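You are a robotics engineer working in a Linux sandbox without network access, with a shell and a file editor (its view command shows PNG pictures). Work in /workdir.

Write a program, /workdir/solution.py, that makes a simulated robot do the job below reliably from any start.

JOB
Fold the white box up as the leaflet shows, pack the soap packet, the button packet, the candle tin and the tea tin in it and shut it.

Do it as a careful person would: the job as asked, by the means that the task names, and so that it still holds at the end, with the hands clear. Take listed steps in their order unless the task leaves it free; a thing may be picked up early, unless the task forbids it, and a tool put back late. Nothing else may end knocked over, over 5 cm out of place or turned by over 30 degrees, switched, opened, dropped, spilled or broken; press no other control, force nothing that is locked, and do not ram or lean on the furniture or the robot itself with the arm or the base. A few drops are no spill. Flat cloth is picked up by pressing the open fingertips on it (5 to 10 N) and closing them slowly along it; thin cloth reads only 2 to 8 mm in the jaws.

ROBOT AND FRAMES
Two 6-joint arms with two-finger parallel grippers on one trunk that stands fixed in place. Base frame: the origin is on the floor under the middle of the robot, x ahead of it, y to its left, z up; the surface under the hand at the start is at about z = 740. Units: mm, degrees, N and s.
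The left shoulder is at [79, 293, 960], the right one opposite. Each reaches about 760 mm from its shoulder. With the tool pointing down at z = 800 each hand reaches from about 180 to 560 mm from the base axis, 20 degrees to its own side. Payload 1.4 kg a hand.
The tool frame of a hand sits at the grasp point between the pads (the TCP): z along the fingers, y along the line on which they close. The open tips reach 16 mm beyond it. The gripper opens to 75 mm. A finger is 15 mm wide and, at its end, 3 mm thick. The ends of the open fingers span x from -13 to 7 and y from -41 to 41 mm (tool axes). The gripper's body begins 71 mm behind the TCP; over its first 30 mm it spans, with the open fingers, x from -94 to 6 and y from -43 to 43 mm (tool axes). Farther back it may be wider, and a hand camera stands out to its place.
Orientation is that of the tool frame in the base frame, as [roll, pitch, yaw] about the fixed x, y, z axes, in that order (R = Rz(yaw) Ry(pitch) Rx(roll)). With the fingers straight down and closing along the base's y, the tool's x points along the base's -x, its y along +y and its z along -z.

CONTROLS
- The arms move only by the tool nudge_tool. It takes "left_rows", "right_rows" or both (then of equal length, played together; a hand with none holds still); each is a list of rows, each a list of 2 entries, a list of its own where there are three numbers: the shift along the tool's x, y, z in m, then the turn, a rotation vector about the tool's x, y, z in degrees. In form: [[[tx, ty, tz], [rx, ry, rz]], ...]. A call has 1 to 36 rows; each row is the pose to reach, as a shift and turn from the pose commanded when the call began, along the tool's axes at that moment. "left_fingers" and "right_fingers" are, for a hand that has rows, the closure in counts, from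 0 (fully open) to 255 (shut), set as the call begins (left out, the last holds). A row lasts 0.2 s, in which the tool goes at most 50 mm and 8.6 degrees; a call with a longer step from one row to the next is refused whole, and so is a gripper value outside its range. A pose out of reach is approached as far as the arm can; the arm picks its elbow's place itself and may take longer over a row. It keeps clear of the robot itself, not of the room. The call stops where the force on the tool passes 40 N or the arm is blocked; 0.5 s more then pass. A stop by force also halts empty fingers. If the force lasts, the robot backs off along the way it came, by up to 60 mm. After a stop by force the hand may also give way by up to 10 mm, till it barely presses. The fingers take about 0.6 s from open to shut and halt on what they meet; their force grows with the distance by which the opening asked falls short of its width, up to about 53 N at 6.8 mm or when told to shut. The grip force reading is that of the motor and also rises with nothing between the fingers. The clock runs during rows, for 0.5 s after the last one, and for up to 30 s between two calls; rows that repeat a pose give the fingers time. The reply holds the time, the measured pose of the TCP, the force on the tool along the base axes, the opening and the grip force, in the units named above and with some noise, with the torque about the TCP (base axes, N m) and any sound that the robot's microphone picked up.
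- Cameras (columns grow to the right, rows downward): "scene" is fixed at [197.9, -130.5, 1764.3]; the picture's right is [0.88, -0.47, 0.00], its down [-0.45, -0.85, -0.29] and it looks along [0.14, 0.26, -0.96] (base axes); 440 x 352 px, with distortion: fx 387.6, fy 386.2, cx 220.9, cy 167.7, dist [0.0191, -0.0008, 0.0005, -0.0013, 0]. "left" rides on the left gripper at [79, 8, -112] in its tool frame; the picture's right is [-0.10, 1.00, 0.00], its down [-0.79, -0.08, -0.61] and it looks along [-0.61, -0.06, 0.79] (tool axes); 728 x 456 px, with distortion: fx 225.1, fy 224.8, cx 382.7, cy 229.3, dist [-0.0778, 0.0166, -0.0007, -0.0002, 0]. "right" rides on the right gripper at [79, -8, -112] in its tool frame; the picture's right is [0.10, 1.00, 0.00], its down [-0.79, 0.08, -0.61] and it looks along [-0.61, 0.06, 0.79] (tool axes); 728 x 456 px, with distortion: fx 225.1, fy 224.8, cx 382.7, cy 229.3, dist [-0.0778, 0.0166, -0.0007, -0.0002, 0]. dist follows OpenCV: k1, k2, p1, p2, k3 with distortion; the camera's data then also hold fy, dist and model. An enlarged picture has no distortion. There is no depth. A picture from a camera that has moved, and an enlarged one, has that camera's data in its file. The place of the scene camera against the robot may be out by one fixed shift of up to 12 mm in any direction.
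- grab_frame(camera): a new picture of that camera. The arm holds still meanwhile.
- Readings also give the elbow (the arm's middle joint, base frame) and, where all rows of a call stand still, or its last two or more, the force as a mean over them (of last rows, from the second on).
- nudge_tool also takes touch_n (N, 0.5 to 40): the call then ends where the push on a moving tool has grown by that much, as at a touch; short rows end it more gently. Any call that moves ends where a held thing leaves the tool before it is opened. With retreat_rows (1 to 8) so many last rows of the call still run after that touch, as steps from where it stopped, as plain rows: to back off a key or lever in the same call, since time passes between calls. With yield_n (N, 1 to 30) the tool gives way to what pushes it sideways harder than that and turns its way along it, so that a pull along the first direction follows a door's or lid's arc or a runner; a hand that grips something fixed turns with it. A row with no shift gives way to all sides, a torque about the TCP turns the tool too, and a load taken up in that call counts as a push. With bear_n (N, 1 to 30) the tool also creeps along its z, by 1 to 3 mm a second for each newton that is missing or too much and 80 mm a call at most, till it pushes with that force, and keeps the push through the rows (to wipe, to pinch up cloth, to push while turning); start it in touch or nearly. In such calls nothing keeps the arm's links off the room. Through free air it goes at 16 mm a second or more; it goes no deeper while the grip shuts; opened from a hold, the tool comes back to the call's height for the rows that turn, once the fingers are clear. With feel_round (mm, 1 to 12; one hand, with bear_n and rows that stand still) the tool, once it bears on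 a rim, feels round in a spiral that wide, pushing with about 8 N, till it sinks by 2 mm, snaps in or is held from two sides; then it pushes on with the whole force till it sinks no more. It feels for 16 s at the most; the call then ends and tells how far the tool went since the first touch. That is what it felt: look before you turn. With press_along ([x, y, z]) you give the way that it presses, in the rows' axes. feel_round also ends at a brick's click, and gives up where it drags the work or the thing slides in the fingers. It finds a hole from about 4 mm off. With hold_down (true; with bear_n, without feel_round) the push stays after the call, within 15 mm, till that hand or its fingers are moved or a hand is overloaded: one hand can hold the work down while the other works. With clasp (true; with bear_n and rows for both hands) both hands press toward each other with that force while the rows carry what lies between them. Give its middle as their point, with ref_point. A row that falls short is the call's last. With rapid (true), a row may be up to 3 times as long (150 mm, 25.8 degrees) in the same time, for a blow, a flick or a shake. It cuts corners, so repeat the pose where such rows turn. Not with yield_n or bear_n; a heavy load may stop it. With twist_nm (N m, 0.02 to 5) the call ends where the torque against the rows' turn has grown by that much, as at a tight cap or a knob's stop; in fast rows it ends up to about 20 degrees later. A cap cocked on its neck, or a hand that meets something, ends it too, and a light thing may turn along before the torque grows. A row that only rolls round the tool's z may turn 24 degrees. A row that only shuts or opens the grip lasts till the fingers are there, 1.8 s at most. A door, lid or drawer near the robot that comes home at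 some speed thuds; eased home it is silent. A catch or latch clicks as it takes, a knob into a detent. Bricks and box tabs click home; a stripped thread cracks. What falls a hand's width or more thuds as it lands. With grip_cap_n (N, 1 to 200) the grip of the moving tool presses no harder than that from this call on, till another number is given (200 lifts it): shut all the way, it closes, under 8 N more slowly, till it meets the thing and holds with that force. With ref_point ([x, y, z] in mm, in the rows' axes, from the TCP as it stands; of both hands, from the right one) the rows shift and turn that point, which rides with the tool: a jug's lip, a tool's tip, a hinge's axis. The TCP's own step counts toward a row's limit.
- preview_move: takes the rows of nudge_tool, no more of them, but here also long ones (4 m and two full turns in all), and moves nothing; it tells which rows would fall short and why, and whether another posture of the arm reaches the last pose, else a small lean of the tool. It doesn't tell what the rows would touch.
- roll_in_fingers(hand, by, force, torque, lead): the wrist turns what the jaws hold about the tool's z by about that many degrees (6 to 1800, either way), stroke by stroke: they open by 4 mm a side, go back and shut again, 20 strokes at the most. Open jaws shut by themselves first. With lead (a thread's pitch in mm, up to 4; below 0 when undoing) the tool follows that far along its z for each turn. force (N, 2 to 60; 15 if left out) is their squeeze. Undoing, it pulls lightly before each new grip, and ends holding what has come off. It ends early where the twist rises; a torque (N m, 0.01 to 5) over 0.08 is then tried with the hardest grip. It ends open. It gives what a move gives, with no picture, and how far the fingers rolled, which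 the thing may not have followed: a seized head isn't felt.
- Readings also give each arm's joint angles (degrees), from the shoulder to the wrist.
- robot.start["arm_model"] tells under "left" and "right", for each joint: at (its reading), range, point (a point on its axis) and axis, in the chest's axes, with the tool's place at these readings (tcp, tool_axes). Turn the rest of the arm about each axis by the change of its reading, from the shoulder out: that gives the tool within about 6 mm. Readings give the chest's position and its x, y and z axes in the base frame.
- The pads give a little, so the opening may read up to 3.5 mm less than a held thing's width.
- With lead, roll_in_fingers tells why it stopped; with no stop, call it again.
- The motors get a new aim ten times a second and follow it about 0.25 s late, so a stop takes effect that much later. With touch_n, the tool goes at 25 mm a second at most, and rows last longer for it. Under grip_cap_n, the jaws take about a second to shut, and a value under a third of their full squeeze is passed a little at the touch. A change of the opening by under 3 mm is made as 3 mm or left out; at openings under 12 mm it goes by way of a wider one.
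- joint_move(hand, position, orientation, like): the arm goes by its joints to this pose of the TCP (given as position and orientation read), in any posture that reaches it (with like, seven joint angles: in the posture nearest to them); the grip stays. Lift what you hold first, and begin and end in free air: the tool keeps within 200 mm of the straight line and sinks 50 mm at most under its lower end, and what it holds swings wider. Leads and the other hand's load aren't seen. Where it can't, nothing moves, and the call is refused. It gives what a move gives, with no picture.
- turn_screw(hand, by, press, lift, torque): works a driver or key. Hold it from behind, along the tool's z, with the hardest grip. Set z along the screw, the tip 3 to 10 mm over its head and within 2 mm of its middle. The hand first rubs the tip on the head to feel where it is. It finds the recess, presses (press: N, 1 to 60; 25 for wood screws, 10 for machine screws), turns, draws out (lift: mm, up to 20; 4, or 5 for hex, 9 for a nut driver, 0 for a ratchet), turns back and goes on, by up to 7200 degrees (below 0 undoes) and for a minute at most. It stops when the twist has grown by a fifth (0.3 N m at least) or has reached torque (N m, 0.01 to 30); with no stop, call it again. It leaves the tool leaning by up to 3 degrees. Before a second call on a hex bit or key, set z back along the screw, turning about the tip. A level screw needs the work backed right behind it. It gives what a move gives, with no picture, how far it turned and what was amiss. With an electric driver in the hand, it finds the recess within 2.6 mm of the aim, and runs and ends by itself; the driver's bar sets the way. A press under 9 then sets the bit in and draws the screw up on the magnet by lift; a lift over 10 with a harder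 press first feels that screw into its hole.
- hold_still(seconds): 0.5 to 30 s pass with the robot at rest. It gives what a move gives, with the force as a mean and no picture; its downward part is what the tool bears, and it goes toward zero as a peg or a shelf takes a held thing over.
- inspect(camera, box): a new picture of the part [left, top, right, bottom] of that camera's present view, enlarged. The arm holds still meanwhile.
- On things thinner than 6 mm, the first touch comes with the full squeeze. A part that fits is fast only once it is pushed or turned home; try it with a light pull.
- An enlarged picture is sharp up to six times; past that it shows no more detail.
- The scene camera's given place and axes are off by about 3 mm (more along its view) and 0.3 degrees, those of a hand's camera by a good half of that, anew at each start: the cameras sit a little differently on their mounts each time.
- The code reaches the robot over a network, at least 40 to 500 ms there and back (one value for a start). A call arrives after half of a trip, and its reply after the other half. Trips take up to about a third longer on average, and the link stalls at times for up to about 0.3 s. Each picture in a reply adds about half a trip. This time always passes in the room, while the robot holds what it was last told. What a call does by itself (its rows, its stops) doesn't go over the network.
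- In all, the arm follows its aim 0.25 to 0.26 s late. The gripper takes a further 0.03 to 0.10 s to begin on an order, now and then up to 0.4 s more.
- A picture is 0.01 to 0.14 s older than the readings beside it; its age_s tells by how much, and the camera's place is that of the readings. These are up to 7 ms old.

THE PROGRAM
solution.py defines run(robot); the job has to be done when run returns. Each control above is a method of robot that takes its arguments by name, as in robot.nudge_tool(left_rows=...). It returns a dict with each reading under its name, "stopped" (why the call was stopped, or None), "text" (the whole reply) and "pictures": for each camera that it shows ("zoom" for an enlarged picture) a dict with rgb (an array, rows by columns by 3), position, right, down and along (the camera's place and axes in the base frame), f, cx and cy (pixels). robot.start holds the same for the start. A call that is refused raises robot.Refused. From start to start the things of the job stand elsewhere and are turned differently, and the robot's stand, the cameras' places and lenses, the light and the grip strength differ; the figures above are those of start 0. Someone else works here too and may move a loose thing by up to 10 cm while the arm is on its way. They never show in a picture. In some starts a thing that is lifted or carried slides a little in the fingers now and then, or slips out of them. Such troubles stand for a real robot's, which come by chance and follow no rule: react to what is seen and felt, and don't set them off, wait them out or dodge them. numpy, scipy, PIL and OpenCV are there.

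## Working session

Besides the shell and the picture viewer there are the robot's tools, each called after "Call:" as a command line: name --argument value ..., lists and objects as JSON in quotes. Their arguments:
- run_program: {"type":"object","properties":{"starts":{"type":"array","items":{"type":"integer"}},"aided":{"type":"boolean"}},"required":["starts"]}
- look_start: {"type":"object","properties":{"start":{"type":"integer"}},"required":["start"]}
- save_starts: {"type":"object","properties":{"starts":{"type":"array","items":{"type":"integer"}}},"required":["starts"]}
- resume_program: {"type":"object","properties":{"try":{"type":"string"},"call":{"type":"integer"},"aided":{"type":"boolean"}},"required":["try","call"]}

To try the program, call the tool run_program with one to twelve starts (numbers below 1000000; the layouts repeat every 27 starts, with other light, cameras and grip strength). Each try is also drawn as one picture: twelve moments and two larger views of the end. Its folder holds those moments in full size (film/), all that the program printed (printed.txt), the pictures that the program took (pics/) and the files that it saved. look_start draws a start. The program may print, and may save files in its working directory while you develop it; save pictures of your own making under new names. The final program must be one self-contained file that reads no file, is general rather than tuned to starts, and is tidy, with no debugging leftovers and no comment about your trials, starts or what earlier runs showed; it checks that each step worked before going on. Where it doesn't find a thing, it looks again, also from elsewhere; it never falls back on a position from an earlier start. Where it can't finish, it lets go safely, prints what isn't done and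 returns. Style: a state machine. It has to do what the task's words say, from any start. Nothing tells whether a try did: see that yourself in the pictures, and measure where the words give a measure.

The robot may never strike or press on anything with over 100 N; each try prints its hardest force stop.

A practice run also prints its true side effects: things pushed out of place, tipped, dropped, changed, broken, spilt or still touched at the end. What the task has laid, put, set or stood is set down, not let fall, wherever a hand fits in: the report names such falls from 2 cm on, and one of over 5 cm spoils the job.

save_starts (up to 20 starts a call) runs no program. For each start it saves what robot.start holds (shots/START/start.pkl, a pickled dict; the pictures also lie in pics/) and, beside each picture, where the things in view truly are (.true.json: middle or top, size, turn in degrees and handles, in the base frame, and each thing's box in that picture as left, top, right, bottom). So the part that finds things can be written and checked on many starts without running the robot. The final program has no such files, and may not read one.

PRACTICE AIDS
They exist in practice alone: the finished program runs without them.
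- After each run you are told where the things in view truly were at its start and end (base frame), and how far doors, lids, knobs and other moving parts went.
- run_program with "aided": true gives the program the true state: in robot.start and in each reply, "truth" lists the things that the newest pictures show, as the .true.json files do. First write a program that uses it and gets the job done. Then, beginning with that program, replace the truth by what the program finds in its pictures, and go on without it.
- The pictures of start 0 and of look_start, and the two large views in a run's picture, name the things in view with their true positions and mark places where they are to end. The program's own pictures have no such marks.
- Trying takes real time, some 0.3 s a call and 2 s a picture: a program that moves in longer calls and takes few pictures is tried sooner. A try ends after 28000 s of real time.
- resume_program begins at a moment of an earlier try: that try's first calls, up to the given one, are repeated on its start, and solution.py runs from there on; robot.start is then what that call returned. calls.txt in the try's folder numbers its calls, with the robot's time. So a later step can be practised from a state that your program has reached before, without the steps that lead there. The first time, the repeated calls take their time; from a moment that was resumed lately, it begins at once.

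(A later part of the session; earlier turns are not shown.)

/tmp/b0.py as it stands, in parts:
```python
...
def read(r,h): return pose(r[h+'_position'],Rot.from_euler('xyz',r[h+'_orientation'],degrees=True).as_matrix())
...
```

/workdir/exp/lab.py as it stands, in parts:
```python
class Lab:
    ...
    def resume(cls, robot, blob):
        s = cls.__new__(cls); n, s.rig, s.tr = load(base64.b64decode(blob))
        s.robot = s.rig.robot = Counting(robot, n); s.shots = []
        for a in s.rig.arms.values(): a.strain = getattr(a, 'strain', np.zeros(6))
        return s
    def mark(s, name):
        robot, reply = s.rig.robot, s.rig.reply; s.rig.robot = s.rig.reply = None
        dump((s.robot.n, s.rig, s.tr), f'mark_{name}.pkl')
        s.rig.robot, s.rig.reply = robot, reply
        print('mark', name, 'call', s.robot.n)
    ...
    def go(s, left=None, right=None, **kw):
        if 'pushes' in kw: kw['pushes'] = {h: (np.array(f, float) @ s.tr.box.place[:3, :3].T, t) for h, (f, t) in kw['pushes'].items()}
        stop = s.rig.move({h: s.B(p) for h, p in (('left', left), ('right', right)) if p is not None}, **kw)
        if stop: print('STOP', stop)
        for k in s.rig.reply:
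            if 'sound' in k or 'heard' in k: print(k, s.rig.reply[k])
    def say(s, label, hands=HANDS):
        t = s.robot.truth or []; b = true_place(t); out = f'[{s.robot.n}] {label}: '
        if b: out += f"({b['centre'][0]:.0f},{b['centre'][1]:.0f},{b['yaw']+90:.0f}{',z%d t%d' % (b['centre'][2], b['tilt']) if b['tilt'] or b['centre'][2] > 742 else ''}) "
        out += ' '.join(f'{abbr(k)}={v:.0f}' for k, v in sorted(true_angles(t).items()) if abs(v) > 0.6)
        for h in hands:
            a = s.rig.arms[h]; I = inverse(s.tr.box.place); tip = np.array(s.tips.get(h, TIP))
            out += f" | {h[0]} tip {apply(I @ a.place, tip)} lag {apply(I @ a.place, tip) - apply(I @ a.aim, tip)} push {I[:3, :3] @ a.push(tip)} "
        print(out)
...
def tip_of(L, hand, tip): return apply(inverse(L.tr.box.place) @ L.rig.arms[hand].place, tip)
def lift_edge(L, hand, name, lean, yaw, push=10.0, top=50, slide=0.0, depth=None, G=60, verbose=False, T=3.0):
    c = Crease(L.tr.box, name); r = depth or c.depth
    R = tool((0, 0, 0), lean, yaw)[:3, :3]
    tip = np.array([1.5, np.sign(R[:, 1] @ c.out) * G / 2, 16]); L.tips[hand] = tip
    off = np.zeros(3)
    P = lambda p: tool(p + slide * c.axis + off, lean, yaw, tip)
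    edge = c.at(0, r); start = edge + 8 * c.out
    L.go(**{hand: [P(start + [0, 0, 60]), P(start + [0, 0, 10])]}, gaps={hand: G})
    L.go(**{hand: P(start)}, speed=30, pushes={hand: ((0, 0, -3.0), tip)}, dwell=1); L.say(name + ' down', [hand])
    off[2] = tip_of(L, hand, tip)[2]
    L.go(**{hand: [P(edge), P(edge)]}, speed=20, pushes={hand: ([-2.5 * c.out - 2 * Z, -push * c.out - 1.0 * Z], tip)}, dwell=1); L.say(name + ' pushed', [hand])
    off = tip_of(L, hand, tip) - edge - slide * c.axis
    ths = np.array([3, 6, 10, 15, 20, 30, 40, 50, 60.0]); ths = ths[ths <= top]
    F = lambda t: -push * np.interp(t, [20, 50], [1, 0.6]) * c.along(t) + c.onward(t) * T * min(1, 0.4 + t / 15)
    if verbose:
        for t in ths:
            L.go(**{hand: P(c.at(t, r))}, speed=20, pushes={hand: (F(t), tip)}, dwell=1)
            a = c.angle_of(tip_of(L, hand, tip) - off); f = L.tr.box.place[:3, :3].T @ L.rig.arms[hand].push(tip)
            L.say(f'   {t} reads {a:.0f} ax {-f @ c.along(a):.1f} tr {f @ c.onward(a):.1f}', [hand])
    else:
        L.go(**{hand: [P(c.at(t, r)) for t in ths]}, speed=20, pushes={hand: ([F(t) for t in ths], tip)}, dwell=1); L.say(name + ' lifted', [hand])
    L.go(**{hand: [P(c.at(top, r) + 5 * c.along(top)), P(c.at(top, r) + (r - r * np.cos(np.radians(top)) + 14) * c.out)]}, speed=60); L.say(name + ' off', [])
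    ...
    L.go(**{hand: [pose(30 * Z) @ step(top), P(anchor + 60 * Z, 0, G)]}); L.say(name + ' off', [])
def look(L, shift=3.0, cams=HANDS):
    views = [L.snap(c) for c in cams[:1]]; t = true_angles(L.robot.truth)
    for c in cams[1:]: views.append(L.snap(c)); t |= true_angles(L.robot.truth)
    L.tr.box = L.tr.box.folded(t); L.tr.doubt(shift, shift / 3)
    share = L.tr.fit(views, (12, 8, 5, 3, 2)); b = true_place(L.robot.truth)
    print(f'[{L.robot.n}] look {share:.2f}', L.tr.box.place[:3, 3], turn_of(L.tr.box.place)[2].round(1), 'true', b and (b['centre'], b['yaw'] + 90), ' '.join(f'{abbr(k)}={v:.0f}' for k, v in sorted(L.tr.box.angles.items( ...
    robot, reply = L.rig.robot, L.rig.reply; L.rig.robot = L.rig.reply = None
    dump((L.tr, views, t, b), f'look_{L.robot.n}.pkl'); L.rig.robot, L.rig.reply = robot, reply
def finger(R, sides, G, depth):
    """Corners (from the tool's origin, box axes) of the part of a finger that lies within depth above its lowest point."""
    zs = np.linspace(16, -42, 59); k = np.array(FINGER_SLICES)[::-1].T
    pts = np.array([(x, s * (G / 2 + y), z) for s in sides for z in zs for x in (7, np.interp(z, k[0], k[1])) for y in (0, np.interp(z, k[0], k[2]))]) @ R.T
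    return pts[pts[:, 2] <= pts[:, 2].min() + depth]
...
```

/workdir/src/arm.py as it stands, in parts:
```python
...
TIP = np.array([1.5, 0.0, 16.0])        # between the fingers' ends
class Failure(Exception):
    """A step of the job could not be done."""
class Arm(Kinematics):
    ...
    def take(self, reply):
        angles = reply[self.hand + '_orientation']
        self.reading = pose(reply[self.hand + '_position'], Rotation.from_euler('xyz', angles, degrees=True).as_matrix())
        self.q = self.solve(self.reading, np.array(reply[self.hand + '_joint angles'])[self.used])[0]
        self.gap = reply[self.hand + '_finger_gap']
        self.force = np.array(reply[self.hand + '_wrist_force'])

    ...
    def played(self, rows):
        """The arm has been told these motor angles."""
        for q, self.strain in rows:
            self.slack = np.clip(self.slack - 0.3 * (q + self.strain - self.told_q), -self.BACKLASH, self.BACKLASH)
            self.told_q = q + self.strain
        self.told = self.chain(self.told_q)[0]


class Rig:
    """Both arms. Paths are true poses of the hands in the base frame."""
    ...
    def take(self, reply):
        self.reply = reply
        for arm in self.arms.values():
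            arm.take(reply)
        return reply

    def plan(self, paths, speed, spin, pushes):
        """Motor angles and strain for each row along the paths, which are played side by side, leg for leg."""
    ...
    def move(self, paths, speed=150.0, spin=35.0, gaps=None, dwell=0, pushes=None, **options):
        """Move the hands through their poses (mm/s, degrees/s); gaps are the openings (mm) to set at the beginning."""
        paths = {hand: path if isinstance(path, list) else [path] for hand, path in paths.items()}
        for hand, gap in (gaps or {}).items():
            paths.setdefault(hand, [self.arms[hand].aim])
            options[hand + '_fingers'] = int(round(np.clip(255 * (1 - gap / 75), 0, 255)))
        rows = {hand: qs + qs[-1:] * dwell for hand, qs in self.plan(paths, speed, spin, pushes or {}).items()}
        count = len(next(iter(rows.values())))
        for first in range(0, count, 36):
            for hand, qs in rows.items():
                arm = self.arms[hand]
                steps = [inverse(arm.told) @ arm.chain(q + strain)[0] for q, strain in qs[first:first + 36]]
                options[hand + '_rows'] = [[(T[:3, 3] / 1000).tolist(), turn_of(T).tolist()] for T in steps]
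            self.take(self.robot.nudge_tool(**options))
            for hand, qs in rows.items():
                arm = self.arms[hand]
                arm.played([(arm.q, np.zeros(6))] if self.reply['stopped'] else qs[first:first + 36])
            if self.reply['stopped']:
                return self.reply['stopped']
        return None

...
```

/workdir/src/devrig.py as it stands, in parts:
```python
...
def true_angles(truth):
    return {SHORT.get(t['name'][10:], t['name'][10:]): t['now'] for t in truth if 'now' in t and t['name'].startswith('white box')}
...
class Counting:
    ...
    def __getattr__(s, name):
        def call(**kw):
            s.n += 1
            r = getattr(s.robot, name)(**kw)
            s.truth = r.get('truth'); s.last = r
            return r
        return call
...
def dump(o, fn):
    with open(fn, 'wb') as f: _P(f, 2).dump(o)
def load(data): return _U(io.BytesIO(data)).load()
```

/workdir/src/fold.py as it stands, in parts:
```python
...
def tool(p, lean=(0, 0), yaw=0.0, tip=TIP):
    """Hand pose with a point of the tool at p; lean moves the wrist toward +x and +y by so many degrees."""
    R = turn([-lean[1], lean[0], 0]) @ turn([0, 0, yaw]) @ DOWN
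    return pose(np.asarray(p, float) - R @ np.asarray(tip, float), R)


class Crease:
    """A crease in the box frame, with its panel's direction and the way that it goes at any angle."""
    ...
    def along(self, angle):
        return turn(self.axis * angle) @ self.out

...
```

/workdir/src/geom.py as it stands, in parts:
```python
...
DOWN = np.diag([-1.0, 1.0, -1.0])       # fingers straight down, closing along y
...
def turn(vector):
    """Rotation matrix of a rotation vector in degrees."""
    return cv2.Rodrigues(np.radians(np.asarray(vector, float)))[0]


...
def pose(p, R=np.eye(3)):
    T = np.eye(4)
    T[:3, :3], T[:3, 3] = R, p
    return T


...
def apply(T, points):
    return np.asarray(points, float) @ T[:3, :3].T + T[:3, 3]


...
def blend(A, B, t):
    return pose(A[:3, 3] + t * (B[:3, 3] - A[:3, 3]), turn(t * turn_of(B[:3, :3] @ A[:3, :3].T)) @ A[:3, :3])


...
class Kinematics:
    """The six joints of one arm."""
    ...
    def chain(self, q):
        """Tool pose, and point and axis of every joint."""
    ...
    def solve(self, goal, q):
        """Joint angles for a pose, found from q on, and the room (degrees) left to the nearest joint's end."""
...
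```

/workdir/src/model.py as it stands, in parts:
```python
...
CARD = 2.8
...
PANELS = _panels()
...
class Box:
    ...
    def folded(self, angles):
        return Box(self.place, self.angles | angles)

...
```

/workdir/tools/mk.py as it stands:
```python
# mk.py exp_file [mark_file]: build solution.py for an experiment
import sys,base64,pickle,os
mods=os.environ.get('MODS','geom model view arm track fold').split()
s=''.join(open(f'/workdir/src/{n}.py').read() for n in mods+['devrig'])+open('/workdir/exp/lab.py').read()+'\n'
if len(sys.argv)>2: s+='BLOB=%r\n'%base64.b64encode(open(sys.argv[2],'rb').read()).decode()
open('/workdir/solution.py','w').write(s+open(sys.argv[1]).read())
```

Call:
resume_program --try "020_start20" --call 111

```text
start 20: the program ran to its end; ended at 235 s after 171 calls; force stops 0; side effects: none; picture: runs/024_start20/film.png
truly, at the start (base frame, mm): white box middle [367.0, -48.0, 741.0], turned -92.0 degrees; soap packet middle [405.0, 237.0, 749.0], turned 151.0 degrees; white box inside top [369.0, -48.0, 743.0], turned -92.0 degrees; button packet middle [279.0, -283.0, 749.0], turned 14.0 degrees; candle tin middle [323.0, 162.0, 750.0], turned -76.0 degrees; tea tin middle [466.0, -270.0, 750.0], turned -94.0 degrees; white box left front ear middle [277.0, 75.0, 741.0], turned to -0.0 degrees (shut 90.0, open 0.0); white box right side middle [363.0, -168.0, 741.0], turned to 0.0 degrees (shut 90.0, open 0.0); white box left side middle [372.0, 72.0, 741.0], turned to 0.0 degrees (shut 90.0, open 0.0); white box right front ear middle [268.0, -165.0, 741.0], turned to -0.0 degrees (shut 90.0, open 0.0); white box right back ear middle [455.0, -171.0, 741.0], turned to 0.0 degrees (shut 90.0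, open 0.0); white box front wall middle [275.0, -45.0, 741.0], turned to -0.0 degrees (shut 90.0, open 0.0); white box left back ear middle [464.0, 68.0, 741.0], turned to 0.0 degrees (shut 90.0, open 0.0); white box wall top middle [248.0, -44.0, 741.0], turned to -0.0 degrees (shut 90.0, open 0.0); white box inner wall middle [221.0, -43.0, 741.0], turned to -0.0 degrees (shut 90.0, open 0.0); white box back wall middle [460.0, -52.0, 741.0], turned to -0.0 degrees (shut 90.0, open 0.0)
truly, at the end (base frame, mm): white box middle [367.0, -52.0, 742.0], turned -91.0 degrees; soap packet middle [405.0, 237.0, 749.0], turned 151.0 degrees; white box inside top [369.0, -52.0, 743.0], turned -91.0 degrees; button packet middle [279.0, -283.0, 749.0], turned 14.0 degrees; candle tin middle [323.0, 162.0, 750.0], turned -76.0 degrees; tea tin middle [466.0, -270.0, 750.0], turned -94.0 degrees; white box right side middle [365.0, -154.0, 764.0], turned to 76.0 degrees (shut 90.0, open 0.0); white box right front ear middle [271.0, -160.0, 762.0], turned to -18.4 degrees (shut 90.0, open 0.0); white box right back ear middle [455.0, -165.0, 762.0], turned to -19.6 degrees (shut 90.0, open 0.0); white box front wall middle [274.0, -49.0, 742.0], turned to 0.1 degrees (shut 90.0, open 0.0); white box left side middle [370.0, 49.0, 765.0], turned to 80.1 degrees (shut 90.0, open 0.0); white box back wall middle [460.0, -54.0, 742.0], turned to 0.0 degrees (shut 90.0, open 0.0); white box wall top middle [248.0, -49.0, 742.0], turned to -0.0 degrees (shut 90.0, open 0.0); white box left back ear middle [462.0, 48.0, 764.0], turned to -3.1 degrees (shut 90.0, open 0.0); white box left front ear middle [275.0, 53.0, 764.0], turned to -3.2 degrees (shut 90.0, open 0.0); white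 box inner wall middle [221.0, -48.0, 742.0], turned to 0.0 degrees (shut 90.0, open 0.0)
truly, parts that move: white box left front ear turns from 90 (shut) to 0 (open) degrees: -0 at the start, -3.2 to -0 on the way, -3.2 at the end; white box right side turns from 90 (shut) to 0 (open) degrees: 0 at the start, 0 to 76 on the way, 76 at the end; white box left side turns from 90 (shut) to 0 (open) degrees: 0 at the start, 0 to 80.1 on the way, 80.1 at the end; white box right front ear turns from 90 (shut) to 0 (open) degrees: -0 at the start, -18.4 to -0 on the way, -18.4 at the end; white box right back ear turns from 90 (shut) to 0 (open) degrees: 0 at the start, -19.6 to 0 on the way, -19.6 at the end; white box front wall turns from 90 (shut) to 0 (open) degrees: -0 at the start, -0 to 0.1 on the way, 0.1 at the end; white box left back ear turns from 90 (shut) to 0 (open) degrees: 0 at the start, -3.1 to 0 on the way, -3.1 at the end; white box wall top turns from 90 (shut) to 0 (open) degrees: -0 at the start, -0 to -0 on the way, -0 at the end
```

```bash
cd /workdir; cat > /tmp/pr.py <<'EOF'
exec(open('/workdir/tools/dev.py').read())
import re
out,q0=pickle.load(open('runs/024_start20/probe.pkl','rb'))
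st=pickle.load(open(sorted(glob.glob('shots/*/start.pkl'))[0],'rb'))
K=Kinematics(pickle.load(open('shots/20/start.pkl','rb')) if os.path.exists('shots/20/start.pkl') else st,'right')
rows=[];free=[]
for Ts,t in out:
    m=re.search(r'row (\d+): ([^;]*); short by ([\d.]+) mm',t)
    if not m: free.append(Ts[-1]); continue
    k=int(m[1])-1
    if 'body' not in m[2] or k<2: print(k,m[2]); continue
    T=Ts[k].copy(); T[0,3]+=float(m[3]); rows.append((T,float(m[3])))
print(len(rows),len(free))
pickle.dump((rows,free),open('/tmp/pr.pkl','wb'))
for T,s in rows[:70]:
    q,_=K.solve(T,q0); _,pts,_=K.chain(q)
    print('cam',apply(T,[79,-8,-112]).round(),'wrist',pts[4].round(),'j4',pts[3].round(),'tcp',T[:3,3].round(),'-x',apply(T,[-94,0,-70]).round(),s)
EOF
python3 /tmp/pr.py | head -60
```

```text
1 the arm would meet the robot's body
1 the arm would meet the other arm
1 the arm would meet the robot's body
1 the arm would meet the robot's body
1 the arm would meet the robot's body
1 the arm would meet the robot's body
1 the arm would meet the robot's body
1 the arm would meet the robot's body
1 the arm would meet the robot's body
1 the arm would meet the robot's body
1 the arm would meet the robot's body
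1 the arm would meet the robot's body
1 the arm would meet the robot's body
0 the arm would meet the robot's body
1 the arm would meet the robot's body
110 45
cam [ 314. -205.  871.] wrist [ 242. -102.  932.] j4 [ 208. -139.  999.] tcp [ 262. -142.  761.] -x [189. -84. 832.] 8.0
cam [ 189. -334.  833.] wrist [ 327. -338.  932.] j4 [ 273. -330.  995.] tcp [ 291. -278.  760.] -x [ 361. -292.  853.] 8.0
cam [ 185. -400.  845.] wrist [ 344. -445.  859.] j4 [ 343. -444.  942.] tcp [ 254. -320.  757.] -x [ 354. -366.  798.] 13.0
cam [ 167. -214.  890.] wrist [ 259. -347.  880.] j4 [ 229. -340.  958.] tcp [ 205. -222.  758.] -x [ 240. -332.  778.] 12.0
cam [ 192. -199.  843.] wrist [ 315. -125.  934.] j4 [ 271. -155.  999.] tcp [ 301. -188.  760.] -x [ 362. -149.  852.] 11.0
cam [309.  26. 873.] wrist [230. 121. 805.] j4 [210.  70. 868.] tcp [372.  29. 752.] -x [279.  86. 708.] 7.0
cam [ 177. -254.  860.] wrist [ 336. -260.  919.] j4 [ 300. -265.  995.] tcp [ 254. -308.  760.] -x [ 344. -313.  836.] 11.0
cam [190. -13. 849.] wrist [320.  62. 910.] j4 [305.  42. 990.] tcp [291. -38. 760.] -x [367.   0. 840.] 11.0
cam [ 189. -242.  839.] wrist [ 348. -232.  901.] j4 [ 304. -243.  971.] tcp [ 257. -156.  758.] -x [ 353. -176.  823.] 12.0
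cam [ 220. -241.  889.] wrist [207. -79. 873.] j4 [ 191. -103.  951.] tcp [ 252. -215.  758.] -x [ 220. -103.  775.] 11.0
cam [ 137. -310.  887.] wrist [ 268. -201.  900.] j4 [ 246. -211.  981.] tcp [ 185. -290.  760.] -x [ 264. -216.  804.] 6.0
cam [295. -86. 826.] wrist [201.   9. 900.] j4 [167. -65. 923.] tcp [308.  31. 756.] -x [214.  72. 813.] 6.0
cam [ 161. -317.  870.] wrist [ 272. -203.  921.] j4 [ 243. -217.  998.] tcp [ 186. -238.  761.] -x [ 253. -170.  829.] 8.0
cam [ 153. -455.  812.] wrist [ 239. -420.  914.] j4 [ 218. -406.  994.] tcp [ 208. -341.  759.] -x [ 250. -316.  866.] 12.0
cam [259. -73. 814.] wrist [211.  69. 879.] j4 [182.  -2. 912.] tcp [338.  22. 754.] -x [273. 104. 806.] 11.0
cam [214. -49. 885.] wrist [192. 118. 877.] j4 [185.  96. 958.] tcp [250. -12. 758.] -x [218.  98. 785.] 7.0
cam [ 189. -126.  833.] wrist [ 266. -197.  937.] j4 [ 214. -223.  998.] tcp [ 273. -207.  760.] -x [ 290. -272.  856.] 12.0
cam [262. -72. 856.] wrist [235.  65. 939.] j4 [ 213.   18. 1005.] tcp [231.  21. 761.] -x [203.  96. 847.] 4.0
cam [ 268. -252.  792.] wrist [ 261. -186.  922.] j4 [ 211. -215.  983.] tcp [ 219. -128.  758.] -x [ 198. -109.  872.] 7.0
cam [ 184. -345.  850.] wrist [ 345. -368.  901.] j4 [ 315. -361.  979.] tcp [ 263. -279.  759.] -x [ 357. -309.  823.] 12.0
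cam [268. -89. 857.] wrist [214.  60. 863.] j4 [190.   3. 918.] tcp [334. -26. 755.] -x [264.  67. 771.] 5.0
cam [303. -12. 893.] wrist [206.  95. 854.] j4 [199.  76. 936.] tcp [298. -25. 757.] -x [204.  45. 757.] 9.0
cam [ 292. -161.  849.] wrist [261. -40. 936.] j4 [ 233.  -76. 1007.] tcp [232. -75. 761.] -x [199.  -9. 852.] 5.0
cam [ 165. -444.  821.] wrist [ 278. -442.  935.] j4 [ 231. -412.  998.] tcp [ 275. -390.  760.] -x [ 327. -385.  865.] 12.0
cam [ 274. -428.  869.] wrist [ 274. -314.  918.] j4 [ 248. -312.  998.] tcp [ 221. -361.  761.] -x [ 202. -269.  831.] 11.0
cam [ 201. -209.  783.] wrist [216. -77. 890.] j4 [ 172. -140.  924.] tcp [ 321. -149.  754.] -x [297. -69. 837.] 9.0
cam [ 175. -129.  866.] wrist [327. -74. 898.] j4 [315. -84. 980.] tcp [ 252. -168.  759.] -x [ 347. -139.  821.] 6.0
cam [ 187. -382.  851.] wrist [ 336. -420.  921.] j4 [ 299. -404.  994.] tcp [ 283. -345.  760.] -x [ 365. -377.  838.] 5.0
cam [ 191. -372.  840.] wrist [ 303. -502.  847.] j4 [ 287. -489.  928.] tcp [ 294. -340.  755.] -x [ 344. -442.  782.] 7.0
cam [ 187. -170.  806.] wrist [258. -94. 943.] j4 [ 206. -148.  982.] tcp [260. -64. 759.] -x [293. -41. 869.] 11.0
cam [ 162. -163.  869.] wrist [230. -18. 931.] j4 [ 207.  -55. 1002.] tcp [206. -91. 761.] -x [244.  -8. 835.] 5.0
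cam [ 190. -290.  849.] wrist [ 294. -385.  941.] j4 [ 240. -365. 1002.] tcp [ 276. -350.  761.] -x [ 316. -415.  849.] 11.0
cam [ 115. -114.  882.] wrist [ 267. -150.  906.] j4 [ 228. -178.  975.] tcp [174. -97. 759.] -x [ 267. -157.  799.] 4.0
cam [ 191. -299.  833.] wrist [ 213. -150.  903.] j4 [ 163. -199.  949.] tcp [ 286. -235.  757.] -x [ 269. -139.  821.] 9.0
cam [ 191. -428.  807.] wrist [ 286. -411.  939.] j4 [ 224. -380.  986.] tcp [ 312. -384.  759.] -x [ 347. -369.  870.] 11.0
cam [ 181. -246.  801.] wrist [ 254. -169.  932.] j4 [ 198. -207.  982.] tcp [ 213. -120.  759.] -x [250. -96. 867.] 13.0
cam [ 209. -224.  867.] wrist [218. -73. 934.] j4 [ 190. -113. 1002.] tcp [ 218. -137.  761.] -x [210. -48. 837.] 8.0
cam [ 191. -203.  845.] wrist [ 299. -309.  908.] j4 [ 231. -306.  958.] tcp [ 297. -204.  758.] -x [ 337. -300.  812.] 6.0
cam [ 185. -135.  836.] wrist [264. -29. 945.] j4 [ 226.  -79. 1000.] tcp [242. -36. 760.] -x [286.  10. 859.] 7.0
cam [ 284. -115.  825.] wrist [193. -23. 909.] j4 [158. -95. 934.] tcp [287.   4. 756.] -x [198.  41. 824.] 11.0
cam [ 127. -391.  870.] wrist [ 195. -548.  862.] j4 [ 190. -539.  945.] tcp [ 206. -395.  757.] -x [ 231. -507.  782.] 8.0
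cam [189. -72. 813.] wrist [ 294. -111.  928.] j4 [ 234. -160.  961.] tcp [312. -49. 758.] -x [ 360. -110.  846.] 13.0
cam [ 188. -235.  834.] wrist [ 236. -102.  930.] j4 [ 193. -151.  983.] tcp [ 277. -162.  759.] -x [285. -86. 848.] 13.0
cam [ 276. -257.  838.] wrist [ 269. -143.  929.] j4 [ 240. -165. 1005.] tcp [ 214. -163.  760.] -x [196. -99. 857.] 13.0Exception ignored on flushing sys.stdout:
BrokenPipeError: [Errno 32] Broken pipe
```

```bash
cd /workdir
python3 - <<'EOF'
import re
s=open('/workdir/src/arm.py').read()
s=s.replace("""            self.take(self.robot.nudge_tool(**options))
""","""            preview = self.robot.preview_move(**{key: value for key, value in options.items() if key.endswith('_rows')})
            if 'fall short' in preview['text']:
                raise Failure(preview['text'])
            self.take(self.robot.nudge_tool(**options))
""")
open('/workdir/src/arm.py','w').write(s)
s=open('/workdir/src/devrig.py').read()
s=s.replace("""            s.truth = r.get('truth'); s.last = r
""","""            if name != 'preview_move': s.truth = r.get('truth'); s.last = r
""")
open('/workdir/src/devrig.py','w').write(s)
s=open('/workdir/exp/lab.py').read()
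# drop old primitives that are no longer used
a=s.index('def lift_edge'); b=s.index('def look(')
open('/workdir/exp/old_prims.py','w').write(s[a:b]+s[s.index('def finger('):])
s=s[:a]+s[b:s.index('def finger(')]
s=s.replace("""        for k in s.rig.reply:
            if 'sound' in k or 'heard' in k: print(k, s.rig.reply[k])
""","""        for k in s.rig.reply:
            if not k.startswith(('left', 'right', 'chest')) and k not in ('stopped', 'text', 'time_s', 'truth', 'pictures'): print('!!', k, s.rig.reply[k])
""")
s+='''
def pry(L, hand, name, goal, most=45, pitch=0, flip=1, press=21, squeeze=15, slide=0.0, depth=None, G=73, verbose=True, wait=0):
    c = Crease(L.tr.box, name); r = depth or c.depth; a = L.rig.arms[hand]; t0 = L.tr.box.angles[name]
    R0 = turn(c.out * pitch) @ np.array([np.cross(flip * c.out, -Z), flip * c.out, -Z]).T
    x = 1.5 if abs(pitch) < 3 else (7 if R0[2, 0] < 0 else -4)
    inner = lambda g: np.array([x, -flip * (g / 2 + 1), 16]); outer = lambda g: np.array([x, flip * g / 2, 16])
    def P(anchor, tilt, g):
        R = turn(c.axis * tilt) @ R0
        return pose(anchor - R @ inner(g), R)
    edge = lambda t: np.array([r * np.cos(np.radians(t)) + 1.4 * np.sin(np.radians(t)), r * np.sin(np.radians(t)) - 1.4 - 1.4 * np.cos(np.radians(t))])
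    anchor = c.point + slide * c.axis + (edge(t0)[0] + 4 - G - 1) * c.out + CARD / 2 * Z
    a0 = -np.degrees(CARD / G) - (0.8 if t0 < 4 else -0.8)
    push = lambda g: {hand: ((0, 0, -press), inner(g))}
    L.tips[hand] = inner(G)
    L.go(**{hand: [P(anchor + 62 * Z, a0, G), P(anchor + 10 * Z, a0, G)]}, gaps={hand: G})
    L.go(**{hand: P(anchor, a0, G)}, speed=30, pushes={hand: ((0, 0, -6.0), np.array([x, 0, 16]))}, dwell=1)
    L.go(**{hand: P(anchor, a0, G - 4)}, speed=30, pushes=push(G * 0.8), dwell=1); L.say(name + ' pressed', [hand])
    L.go(**{hand: P(anchor, a0, G - 4)}, gaps={hand: G - 16}, grip_cap_n=squeeze, pushes=push(G * 0.8), dwell=5)
    g = a.gap; L.tips[hand] = inner(g); L.say(f"{name} squeezed gap {g} {L.rig.reply[hand + '_finger_force']}", [hand])
    anchor[:2] = tip_of(L, hand, inner(g))[:2]; back = -(anchor - c.point) @ c.out if t0 > 4 else g + 1 - r
    def axes(al): return np.array([np.cos(np.radians(al)), np.sin(np.radians(al))]), np.array([-np.sin(np.radians(al)), np.cos(np.radians(al))])
    deep = (edge(t0) + [back, 0]) @ axes(a0)[1]
    def state(t):
        d = edge(t) + [back, 0]
        al = min(most, np.degrees(np.arctan2(d[1], d[0]) - np.arcsin(min(1, deep / np.hypot(*d)))))
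        if t0 > 20: al = min(most, max(al, t - 90)) if t < 60 else min(most, max(t - 90, np.interp(t, [60, 135], [state(59.9)[0], most])))
        return al, d @ axes(al)[0] - 1
    ths = np.linspace(t0, goal, 2 + int((goal - t0) / (5 if t0 < 4 else 12)))[1:]
    for t in ths:
        al, g = state(t)
        L.go(**{hand: P(anchor, al, g)}, spin=15, pushes=push(g * 1.1), gaps={hand: g - (8 if t - al < 45 else 1)}, dwell=1)
        L.tips[hand] = inner(a.gap)
        if verbose or t == goal: L.say(f"   {t:.0f} tilt {al:.0f} gap {g:.0f} is {a.gap} {L.rig.reply[hand + '_finger_force']}", [hand])
    if wait: L.robot.hold_still(seconds=wait)
    rest = max(0, 0.6 * (goal - 11)); ex = min(al, max(rest - 75, 0)) if goal > 50 else al
    L.go(**{hand: P(anchor, al, 75 if goal < 80 else g + 20)}, gaps={hand: 75 if goal < 80 else g + 20}, pushes={hand: ((0, 0, -4), inner(g))}, dwell=1)
    L.go(**{hand: [P(anchor + 3 * Z, ex, 75), P(anchor + 62 * Z, 0, 75)]}, gaps={hand: 75}); L.say(name + ' off', [])
    L.tr.box = L.tr.box.folded({name: true_angles(L.robot.truth).get(name, rest)})
def twist(L, hand, name, goal, flip=1, r=40, low=26, verbose=True):
    a = L.rig.arms[hand]; parent = PANELS[name][0]; t0 = L.tr.box.angles[name]; L.tips[hand] = TIP
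    def P(t, lean, up=0):
        c = Crease(L.tr.box.folded({parent: lean}), name); z = c.axis * -np.sign(c.axis[2]); x = -flip * c.along(t)
        R = np.array([x, np.cross(z, x), z]).T
        p = c.point + r * c.along(t) + z * (23.5 - low) + up * Z
        return pose(p - R @ TIP, R)
    s0 = L.tr.box.angles[parent]
    L.go(**{hand: [P(t0, s0, 40), P(t0, s0)]}, gaps={hand: 36}, speed=100, dwell=1); L.say(name + ' over', [hand])
    L.go(**{hand: P(t0, s0)}, gaps={hand: 0}, grip_cap_n=30, dwell=5); L.say(f'  gripped {a.gap}', [hand])
    ths = np.linspace(t0, goal, 13)[1:]
    for ts in ths.reshape(4, 3) if verbose else [ths]:
        L.go(**{hand: [P(t, np.interp(t, [t0, 45], [s0, 85])) for t in ts]}, spin=40, dwell=1); L.say(f'  {ts[-1]:.0f} gap {a.gap}', [hand])
    rest = 0.6 * (goal - 11)
    L.go(**{hand: [P(t, 85) for t in np.linspace(goal, rest, 5)[1:]]}, spin=50, dwell=1)
    L.go(**{hand: P(rest, 85)}, gaps={hand: 24}, dwell=2)
    L.go(**{hand: P(rest, 85, 45)}); L.say(name + ' rests', [])
'''
open('/workdir/exp/lab.py','w').write(s)
EOF
cat > exp/e13.py <<'EOF'
def run(robot):
    L=Lab.resume(robot,BLOB)
    L.go(left=tool((0,110,90),(0,12)),right=tool((0,-110,90),(0,-12))); look(L)
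    L.go(right=tool((0,-230,150),(0,-12)))
    pry(L,'left','left side',65,flip=1); pry(L,'left','left side',135,flip=1)
    L.go(left=tool((0,230,150),(0,12)))
    pry(L,'right','right side',135,flip=-1,most=50)
    L.go(left=tool((0,110,90),(0,12)),right=tool((0,-110,90),(0,-12))); look(L)
    L.mark('sides')
EOF
cat > tools/dry.py <<'EOF'
# dry run of an experiment without physics: checks reach and rough body clearance.  dry.py exp mark
import sys
exec(open('/workdir/tools/dev.py').read()); exec(open('/workdir/exp/lab.py').read())
def clear(a,q):
    T,pts,_=a.chain(q); d=lambda p: np.hypot(max(p[0]-150,0),max(p[2]-840,0))
    return min(d(apply(T,[79,0,-112]))-42,d(apply(T,[-94,0,-70]))-50,d(pts[4])-68,d(pts[3])-85,d(T[:3,3])-30)
class Fake:
    Refused=Exception; start={'truth':[]}
    def preview_move(s,**k): return {'text':''}
    def hold_still(s,**k): return {}
def fmove(self,paths,speed=150.,spin=35.,gaps=None,dwell=0,pushes=None,**o):
    paths={h:p if isinstance(p,list) else [p] for h,p in paths.items()}
    for h,g in (gaps or {}).items(): paths.setdefault(h,[self.arms[h].aim]); self.arms[h].gap=max(g,2) if 'grip_cap_n' not in o or g<5 else g+11
    for h,qs in self.plan(paths,speed,spin,pushes or {}).items():
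        a=self.arms[h]; c=min(clear(a,q+st) for q,st in qs); room=min(min((q+st-a.low).min(),(a.high-q-st).min()) for q,st in qs)
        if c<8 or room<6 or min(a.solve(a.chain(q+st)[0],q)[1] for q,st in qs[-1:])<0: print(f'   WARN {h} clearance {c:.0f} room {room:.0f}',qs[-1][0].round(),a.chain(qs[-1][0])[0][:3,3].round())
        a.played(qs); a.q=qs[-1][0]
    self.reply={'left_finger_force':0,'right_finger_force':0}
Rig.move=fmove
Lab.say=lambda s,l,h=None: print(l) if not l.startswith(' ') else None; Lab.mark=lambda s,n:None
look=lambda *a,**k:None
BLOB=base64.b64encode(open(sys.argv[2],'rb').read())
exec(open(sys.argv[1]).read()); run(Fake())
EOF
python3 tools/dry.py exp/e13.py runs/019_start20/mark_pried.pkl; python3 - <<'EOF'
exec(open('/workdir/tools/dev.py').read())
K=Kinematics(pickle.load(open('/workdir/shots/20/start.pkl','rb')),'left'); print(K.low,K.high,K.at); print(K.chain(K.at)[1:])
EOF
```

```text
left side pressed
left side squeezed gap 68 0
[-148.  -88.    2.  -88.    2. -118.] [173. 118. 175.  88. 178. 118.] [32.7 18.7 89.4 72.5 89.8 32.5]
(array([[  60. ,  300. ,  919.1],
       [  76.8,  289.2,  960. ],
       [ 148. ,  243.6, 1210.1],
       [ 359.7,  107.8, 1190.9],
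       [ 392.4,   86.9, 1116.6],
       [ 358.7,  108.3, 1081.7]]), array([[ 0. ,  0. , -1. ],
       [ 0.5,  0.8,  0. ],
       [ 0.5,  0.8,  0. ],
       [ 0.5,  0.8,  0. ],
       [ 0.8, -0.5, -0. ],
       [ 0. , -0. ,  1. ]]))Traceback (most recent call last):
  File "/workdir/tools/dry.py", line 23, in <module>
    exec(open(sys.argv[1]).read()); run(Fake())
                                    ~~~^^^^^^^^
  File "<string>", line 5, in run
  File "<string>", line 114, in pry
  File "<string>", line 25, in go
  File "/workdir/tools/dry.py", line 14, in fmove
    for h,qs in self.plan(paths,speed,spin,pushes or {}).items():
                ~~~~~~~~~^^^^^^^^^^^^^^^^^^^^^^^^^^^^^^^
  File "lib", line 492, in plan
Failure: the left hand cannot reach [374.  46. 772.] (joints [ 42.  74.  40.  89. 111.  46.])
```

```bash
cd /workdir; cat > /tmp/f.py <<'EOF'
exec(open('/workdir/tools/dev.py').read())
K=Kinematics(pickle.load(open('/workdir/shots/20/start.pkl','rb')),'left')
def clear(a,q):
    T,pts,_=a.chain(q); d=lambda p: np.hypot(max(p[0]-150,0),max(p[2]-840,0))
    return min(d(apply(T,[79,0,-112]))-42,d(apply(T,[-94,0,-70]))-50,d(pts[4])-68,d(pts[3])-85,d(T[:3,3])-30)
def ok(T):
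    q=K.at
    T0=K.chain(q)[0]
    for t in (0.33,0.66,1): q,room=K.solve(blend(T0,T,t),q)
    return room>5 and q[2]>12 and clear(K,q)>5
# left hand; anchor at y=ya, tilting about x: positive lean = toward own side
for label,ya,sg in (('own',70,-1),('opposite',-70,1)):
  for x in (300,340,380,420,460):
    out=f'{label} x={x}: '
    for pitch in (0,-10,-20,-30):
        good=[]
        for al in range(0,61,5):
            g=np.interp(al,[0,30,45,60],[70,60,25,25])
            R=turn([-sg*al,0,0])@turn([0,pitch,0])@DOWN
            p=np.array([x,ya,743])-R@np.array([5,sg*g/2,16])
            if ok(pose(p,R)): good.append(al)
        out+=f' p{pitch}:{good[0] if good else None}..{good[-1] if good else None}'
    print(out)
EOF
python3 /tmp/f.py
```

```text
own x=300:  p0:0..40 p-10:0..45 p-20:None..None p-30:None..None
own x=340:  p0:0..35 p-10:0..40 p-20:0..50 p-30:0..55
own x=380:  p0:0..30 p-10:0..40 p-20:0..45 p-30:0..55
own x=420:  p0:0..25 p-10:0..35 p-20:0..45 p-30:0..55
own x=460:  p0:0..15 p-10:0..30 p-20:0..40 p-30:0..50
opposite x=300:  p0:0..60 p-10:0..60 p-20:None..None p-30:None..None
opposite x=340:  p0:0..60 p-10:0..60 p-20:0..60 p-30:0..60
opposite x=380:  p0:5..60 p-10:0..60 p-20:0..60 p-30:0..60
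opposite x=420:  p0:15..60 p-10:5..60 p-20:0..60 p-30:0..60
opposite x=460:  p0:25..60 p-10:15..60 p-20:5..60 p-30:0..60
```

```bash
cd /workdir; cat > exp/e13.py <<'EOF'
def run(robot):
    L=Lab.resume(robot,BLOB)
    L.go(left=tool((0,110,90),(0,12)),right=tool((0,-110,90),(0,-12))); look(L)
    L.go(left=tool((0,290,150),(0,12)))
    pry(L,'right','left side',65,flip=1); pry(L,'right','left side',135,flip=1)
    pry(L,'right','right side',135,flip=-1,most=48,pitch=20)
    L.go(left=tool((0,110,90),(0,12)),right=tool((0,-110,90),(0,-12))); look(L)
    L.mark('sides')
EOF
python3 tools/dry.py exp/e13.py runs/019_start20/mark_pried.pkl; python3 tools/mk.py exp/e13.py runs/019_start20/mark_pried.pkl
```

```text
left side pressed
left side squeezed gap 68 0
left side off
left side pressed
left side squeezed gap 68 0
left side off
right side pressed
right side squeezed gap 68 0
right side off
```

Call:
resume_program --try "019_start20" --call 43 --aided true

```text
start 20: the program ran to its end; ended at 192 s after 98 calls; force stops 1, the hardest at 40 N; side effects: none; picture: runs/025_start20/film.png
truly, at the start (base frame, mm): white box middle [367.0, -48.0, 741.0], turned -92.0 degrees; soap packet middle [405.0, 237.0, 749.0], turned 151.0 degrees; white box inside top [369.0, -48.0, 743.0], turned -92.0 degrees; button packet middle [279.0, -283.0, 749.0], turned 14.0 degrees; candle tin middle [323.0, 162.0, 750.0], turned -76.0 degrees; tea tin middle [466.0, -270.0, 750.0], turned -94.0 degrees; white box left front ear middle [277.0, 75.0, 741.0], turned to -0.0 degrees (shut 90.0, open 0.0); white box right side middle [363.0, -168.0, 741.0], turned to 0.0 degrees (shut 90.0, open 0.0); white box left side middle [372.0, 72.0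, 741.0], turned to 0.0 degrees (shut 90.0, open 0.0); white box right front ear middle [268.0, -165.0, 741.0], turned to -0.0 degrees (shut 90.0, open 0.0); white box right back ear middle [455.0, -171.0, 741.0], turned to 0.0 degrees (shut 90.0, open 0.0); white box front wall middle [275.0, -45.0, 741.0], turned to -0.0 degrees (shut 90.0, open 0.0); white box left back ear middle [464.0, 68.0, 741.0], turned to 0.0 degrees (shut 90.0, open 0.0); white box wall top middle [248.0, -44.0, 741.0], turned to -0.0 degrees (shut 90.0, open 0.0); white box inner wall middle [221.0, -43.0, 741.0], turned to -0.0 degrees (shut 90.0, open 0.0); white box back wall middle [460.0, -52.0, 741.0], turned to -0.0 degrees (shut 90.0, open 0.0)
truly, at the end (base frame, mm): white box middle [371.0, -69.0, 742.0], turned -92.0 degrees; soap packet middle [405.0, 237.0, 749.0], turned 151.0 degrees; white box inside top [373.0, -69.0, 743.0], turned -92.0 degrees; button packet middle [279.0, -283.0, 749.0], turned 14.0 degrees; candle tin middle [323.0, 162.0, 750.0], turned -76.0 degrees; tea tin middle [466.0, -270.0, 750.0], turned -94.0 degrees; white box left side middle [374.0, 48.0, 754.0], turned to 32.9 degrees (shut 90.0, open 0.0); white box right side middle [367.0, -189.0, 744.0], turned to 5.8 degrees (shut 90.0, open 0.0); white box left front ear middle [279.0, 50.0, 754.0], turned to 0.1 degrees (shut 90.0, open 0.0); white box left back ear middle [467.0, 45.0, 754.0], turned to 0.0 degrees (shut 90.0, open 0.0); white box right front ear middle [272.0, -186.0, 744.0], turned to 0.1 degrees (shut 90.0, open 0.0); white box right back ear middle [459.0, -191.0, 744.0], turned to 1.1 degrees (shut 90.0, open 0.0); white box front wall middle [278.0, -66.0, 742.0],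 turned to 0.1 degrees (shut 90.0, open 0.0); white box back wall middle [464.0, -71.0, 742.0], turned to 0.0 degrees (shut 90.0, open 0.0); white box wall top middle [251.0, -65.0, 742.0], turned to -0.0 degrees (shut 90.0, open 0.0); white box inner wall middle [225.0, -64.0, 742.0], turned to -0.0 degrees (shut 90.0, open 0.0)
truly, parts that move: white box left front ear turns from 90 (shut) to 0 (open) degrees: -0 at the start, -0 to 0.1 on the way, 0.1 at the end; white box right side turns from 90 (shut) to 0 (open) degrees: 0 at the start, 0 to 8.1 on the way, 5.8 at the end; white box left side turns from 90 (shut) to 0 (open) degrees: 0 at the start, 0 to 62.5 on the way, 32.9 at the end; white box right front ear turns from 90 (shut) to 0 (open) degrees: -0 at the start, -0 to 0.1 on the way, 0.1 at the end; white box right back ear turns from 90 (shut) to 0 (open) degrees: 0 at the start, 0 to 1.2 on the way, 1.1 at the end; white box front wall turns from 90 (shut) to 0 (open) degrees: -0 at the start, -0 to 0.2 on the way, 0.1 at the end; white box left back ear turns from 90 (shut) to 0 (open) degrees: 0 at the start, 0 to 0 on the way, 0 at the end; white box wall top turns from 90 (shut) to 0 (open) degrees: -0 at the start, -0 to -0 on the way, -0 at the end
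33 RS=8
[109] right side pressed: (370,-71,-1) LS=33 | r tip [ -8.2 -76.8  -0.8] lag [-8.  -5.2 -3.6] push [  0.    1.3 -20.9] 
[111] right side squeezed gap 58.1 4.5: (370,-71,-1) LS=33 | r tip [ -8.5 -84.7  -1.3] lag [-8.3 -5.6 -3.9] push [  0.2   0.6 -21. ] 
[113]    20 tilt 8 gap 57 is 50.2 0.1: (370,-71,-1) LS=33 RS=6 | r tip [ -8.  -84.5  -0.3] lag [ 0.7  3.7 -3.6] push [ -0.7  -1.6 -17.4] 
[115]    31 tilt 17 gap 56 is 46.7 0.0: (370,-71,-1) LS=33 RS=6 | r tip [ -6.9 -83.8   0.4] lag [ 1.7  5.5 -3.8] push [ -0.6  -1.3 -17.8] 
[117]    43 tilt 27 gap 55 is 46.4 0.1: (370,-71,-1) LS=33 RS=6 | r tip [ -5.4 -82.9   0.8] lag [ 3.2  5.7 -3.8] push [ -0.3  -0.8 -18.7] 
[119]    54 tilt 36 gap 53 is 46.0 0.0: (370,-71,-1) LS=33 RS=6 | r tip [ -4.2 -82.5   0.9] lag [ 4.4  5.2 -4. ] push [ -0.4  -0.5 -19. ] 
[121]    66 tilt 46 gap 51 is 42.2 0.0: (370,-71,-1) LS=33 RS=6 | r tip [ -4.3 -81.4   0.6] lag [ 4.3  6.5 -5.4] push [ -0.4  -0.5 -19.2] 
[123]    77 tilt 48 gap 48 is 37.6 0.1: (370,-71,-1) LS=33 RS=6 | r tip [ -4.3 -81.8   0.4] lag [ 4.3  6.4 -6.2] push [ -0.5  -0.4 -19.2] 
[125]    89 tilt 48 gap 43 is 33.4 0.0: (370,-71,-1) LS=33 RS=6 | r tip [ -4.5 -81.1   0.6] lag [ 4.   6.8 -5.6] push [ -0.3  -0.6 -19.4] 
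[127]    100 tilt 48 gap 36 is 33.4 0.1: (370,-71,-1) LS=33 RS=6 | r tip [ -4.4 -80.9   0.6] lag [ 4.2  4.7 -3.1] push [ -0.2  -0.4 -20. ] 
[129]    112 tilt 48 gap 28 is 25.1 0.0: (370,-72,-1) LS=33 RS=6 | r tip [ -4.5 -81.5   0.4] lag [ 4.   4.2 -3.4] push [ -0.4  -0.3 -19.7] 
STOP stopped in row 2 (right hand): the force on the tool passed its limit at 40 N (the readings are from after the stop); the commanded pose is now the measured one
!! stops so far 1, the hardest at 40 N
!! stopped in row 2 (right hand) the force on the tool passed its limit at 40 N (the readings are from after the stop); the commanded pose is now the measured one
[131]    123 tilt 48 gap 19 is 22.0 0.0: (371,-74,-1,z744 t2) back=2 LS=33 RBE=1 RS=6 | r tip [ -2.9 -86.7   7.7] lag [ 0.2 -0.1 -0.2] push [0. 0. 0.] 
!! stops so far 1, the hardest at 40 N
[133]    135 tilt 48 gap 10 is 6.5 0.0: (372,-71,-2) LS=33 RBE=1 RS=6 | r tip [ -3.9 -79.7   0.4] lag [ 4.6  6.2 -3.6] push [  0.2  -0.5 -20.3] 
!! stops so far 1, the hardest at 40 N
!! stops so far 1, the hardest at 40 N
[137] right side off: (371,-69,-2) LS=33 RBE=1 RS=6
!! stops so far 1, the hardest at 40 N
[141] look 0.98 [371.8 -68.9 739.7] -2.2 true ([371.0, -69.0, 742.0], -2.0) LS=33 RBE=1 RS=6
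mark sides call 141
```

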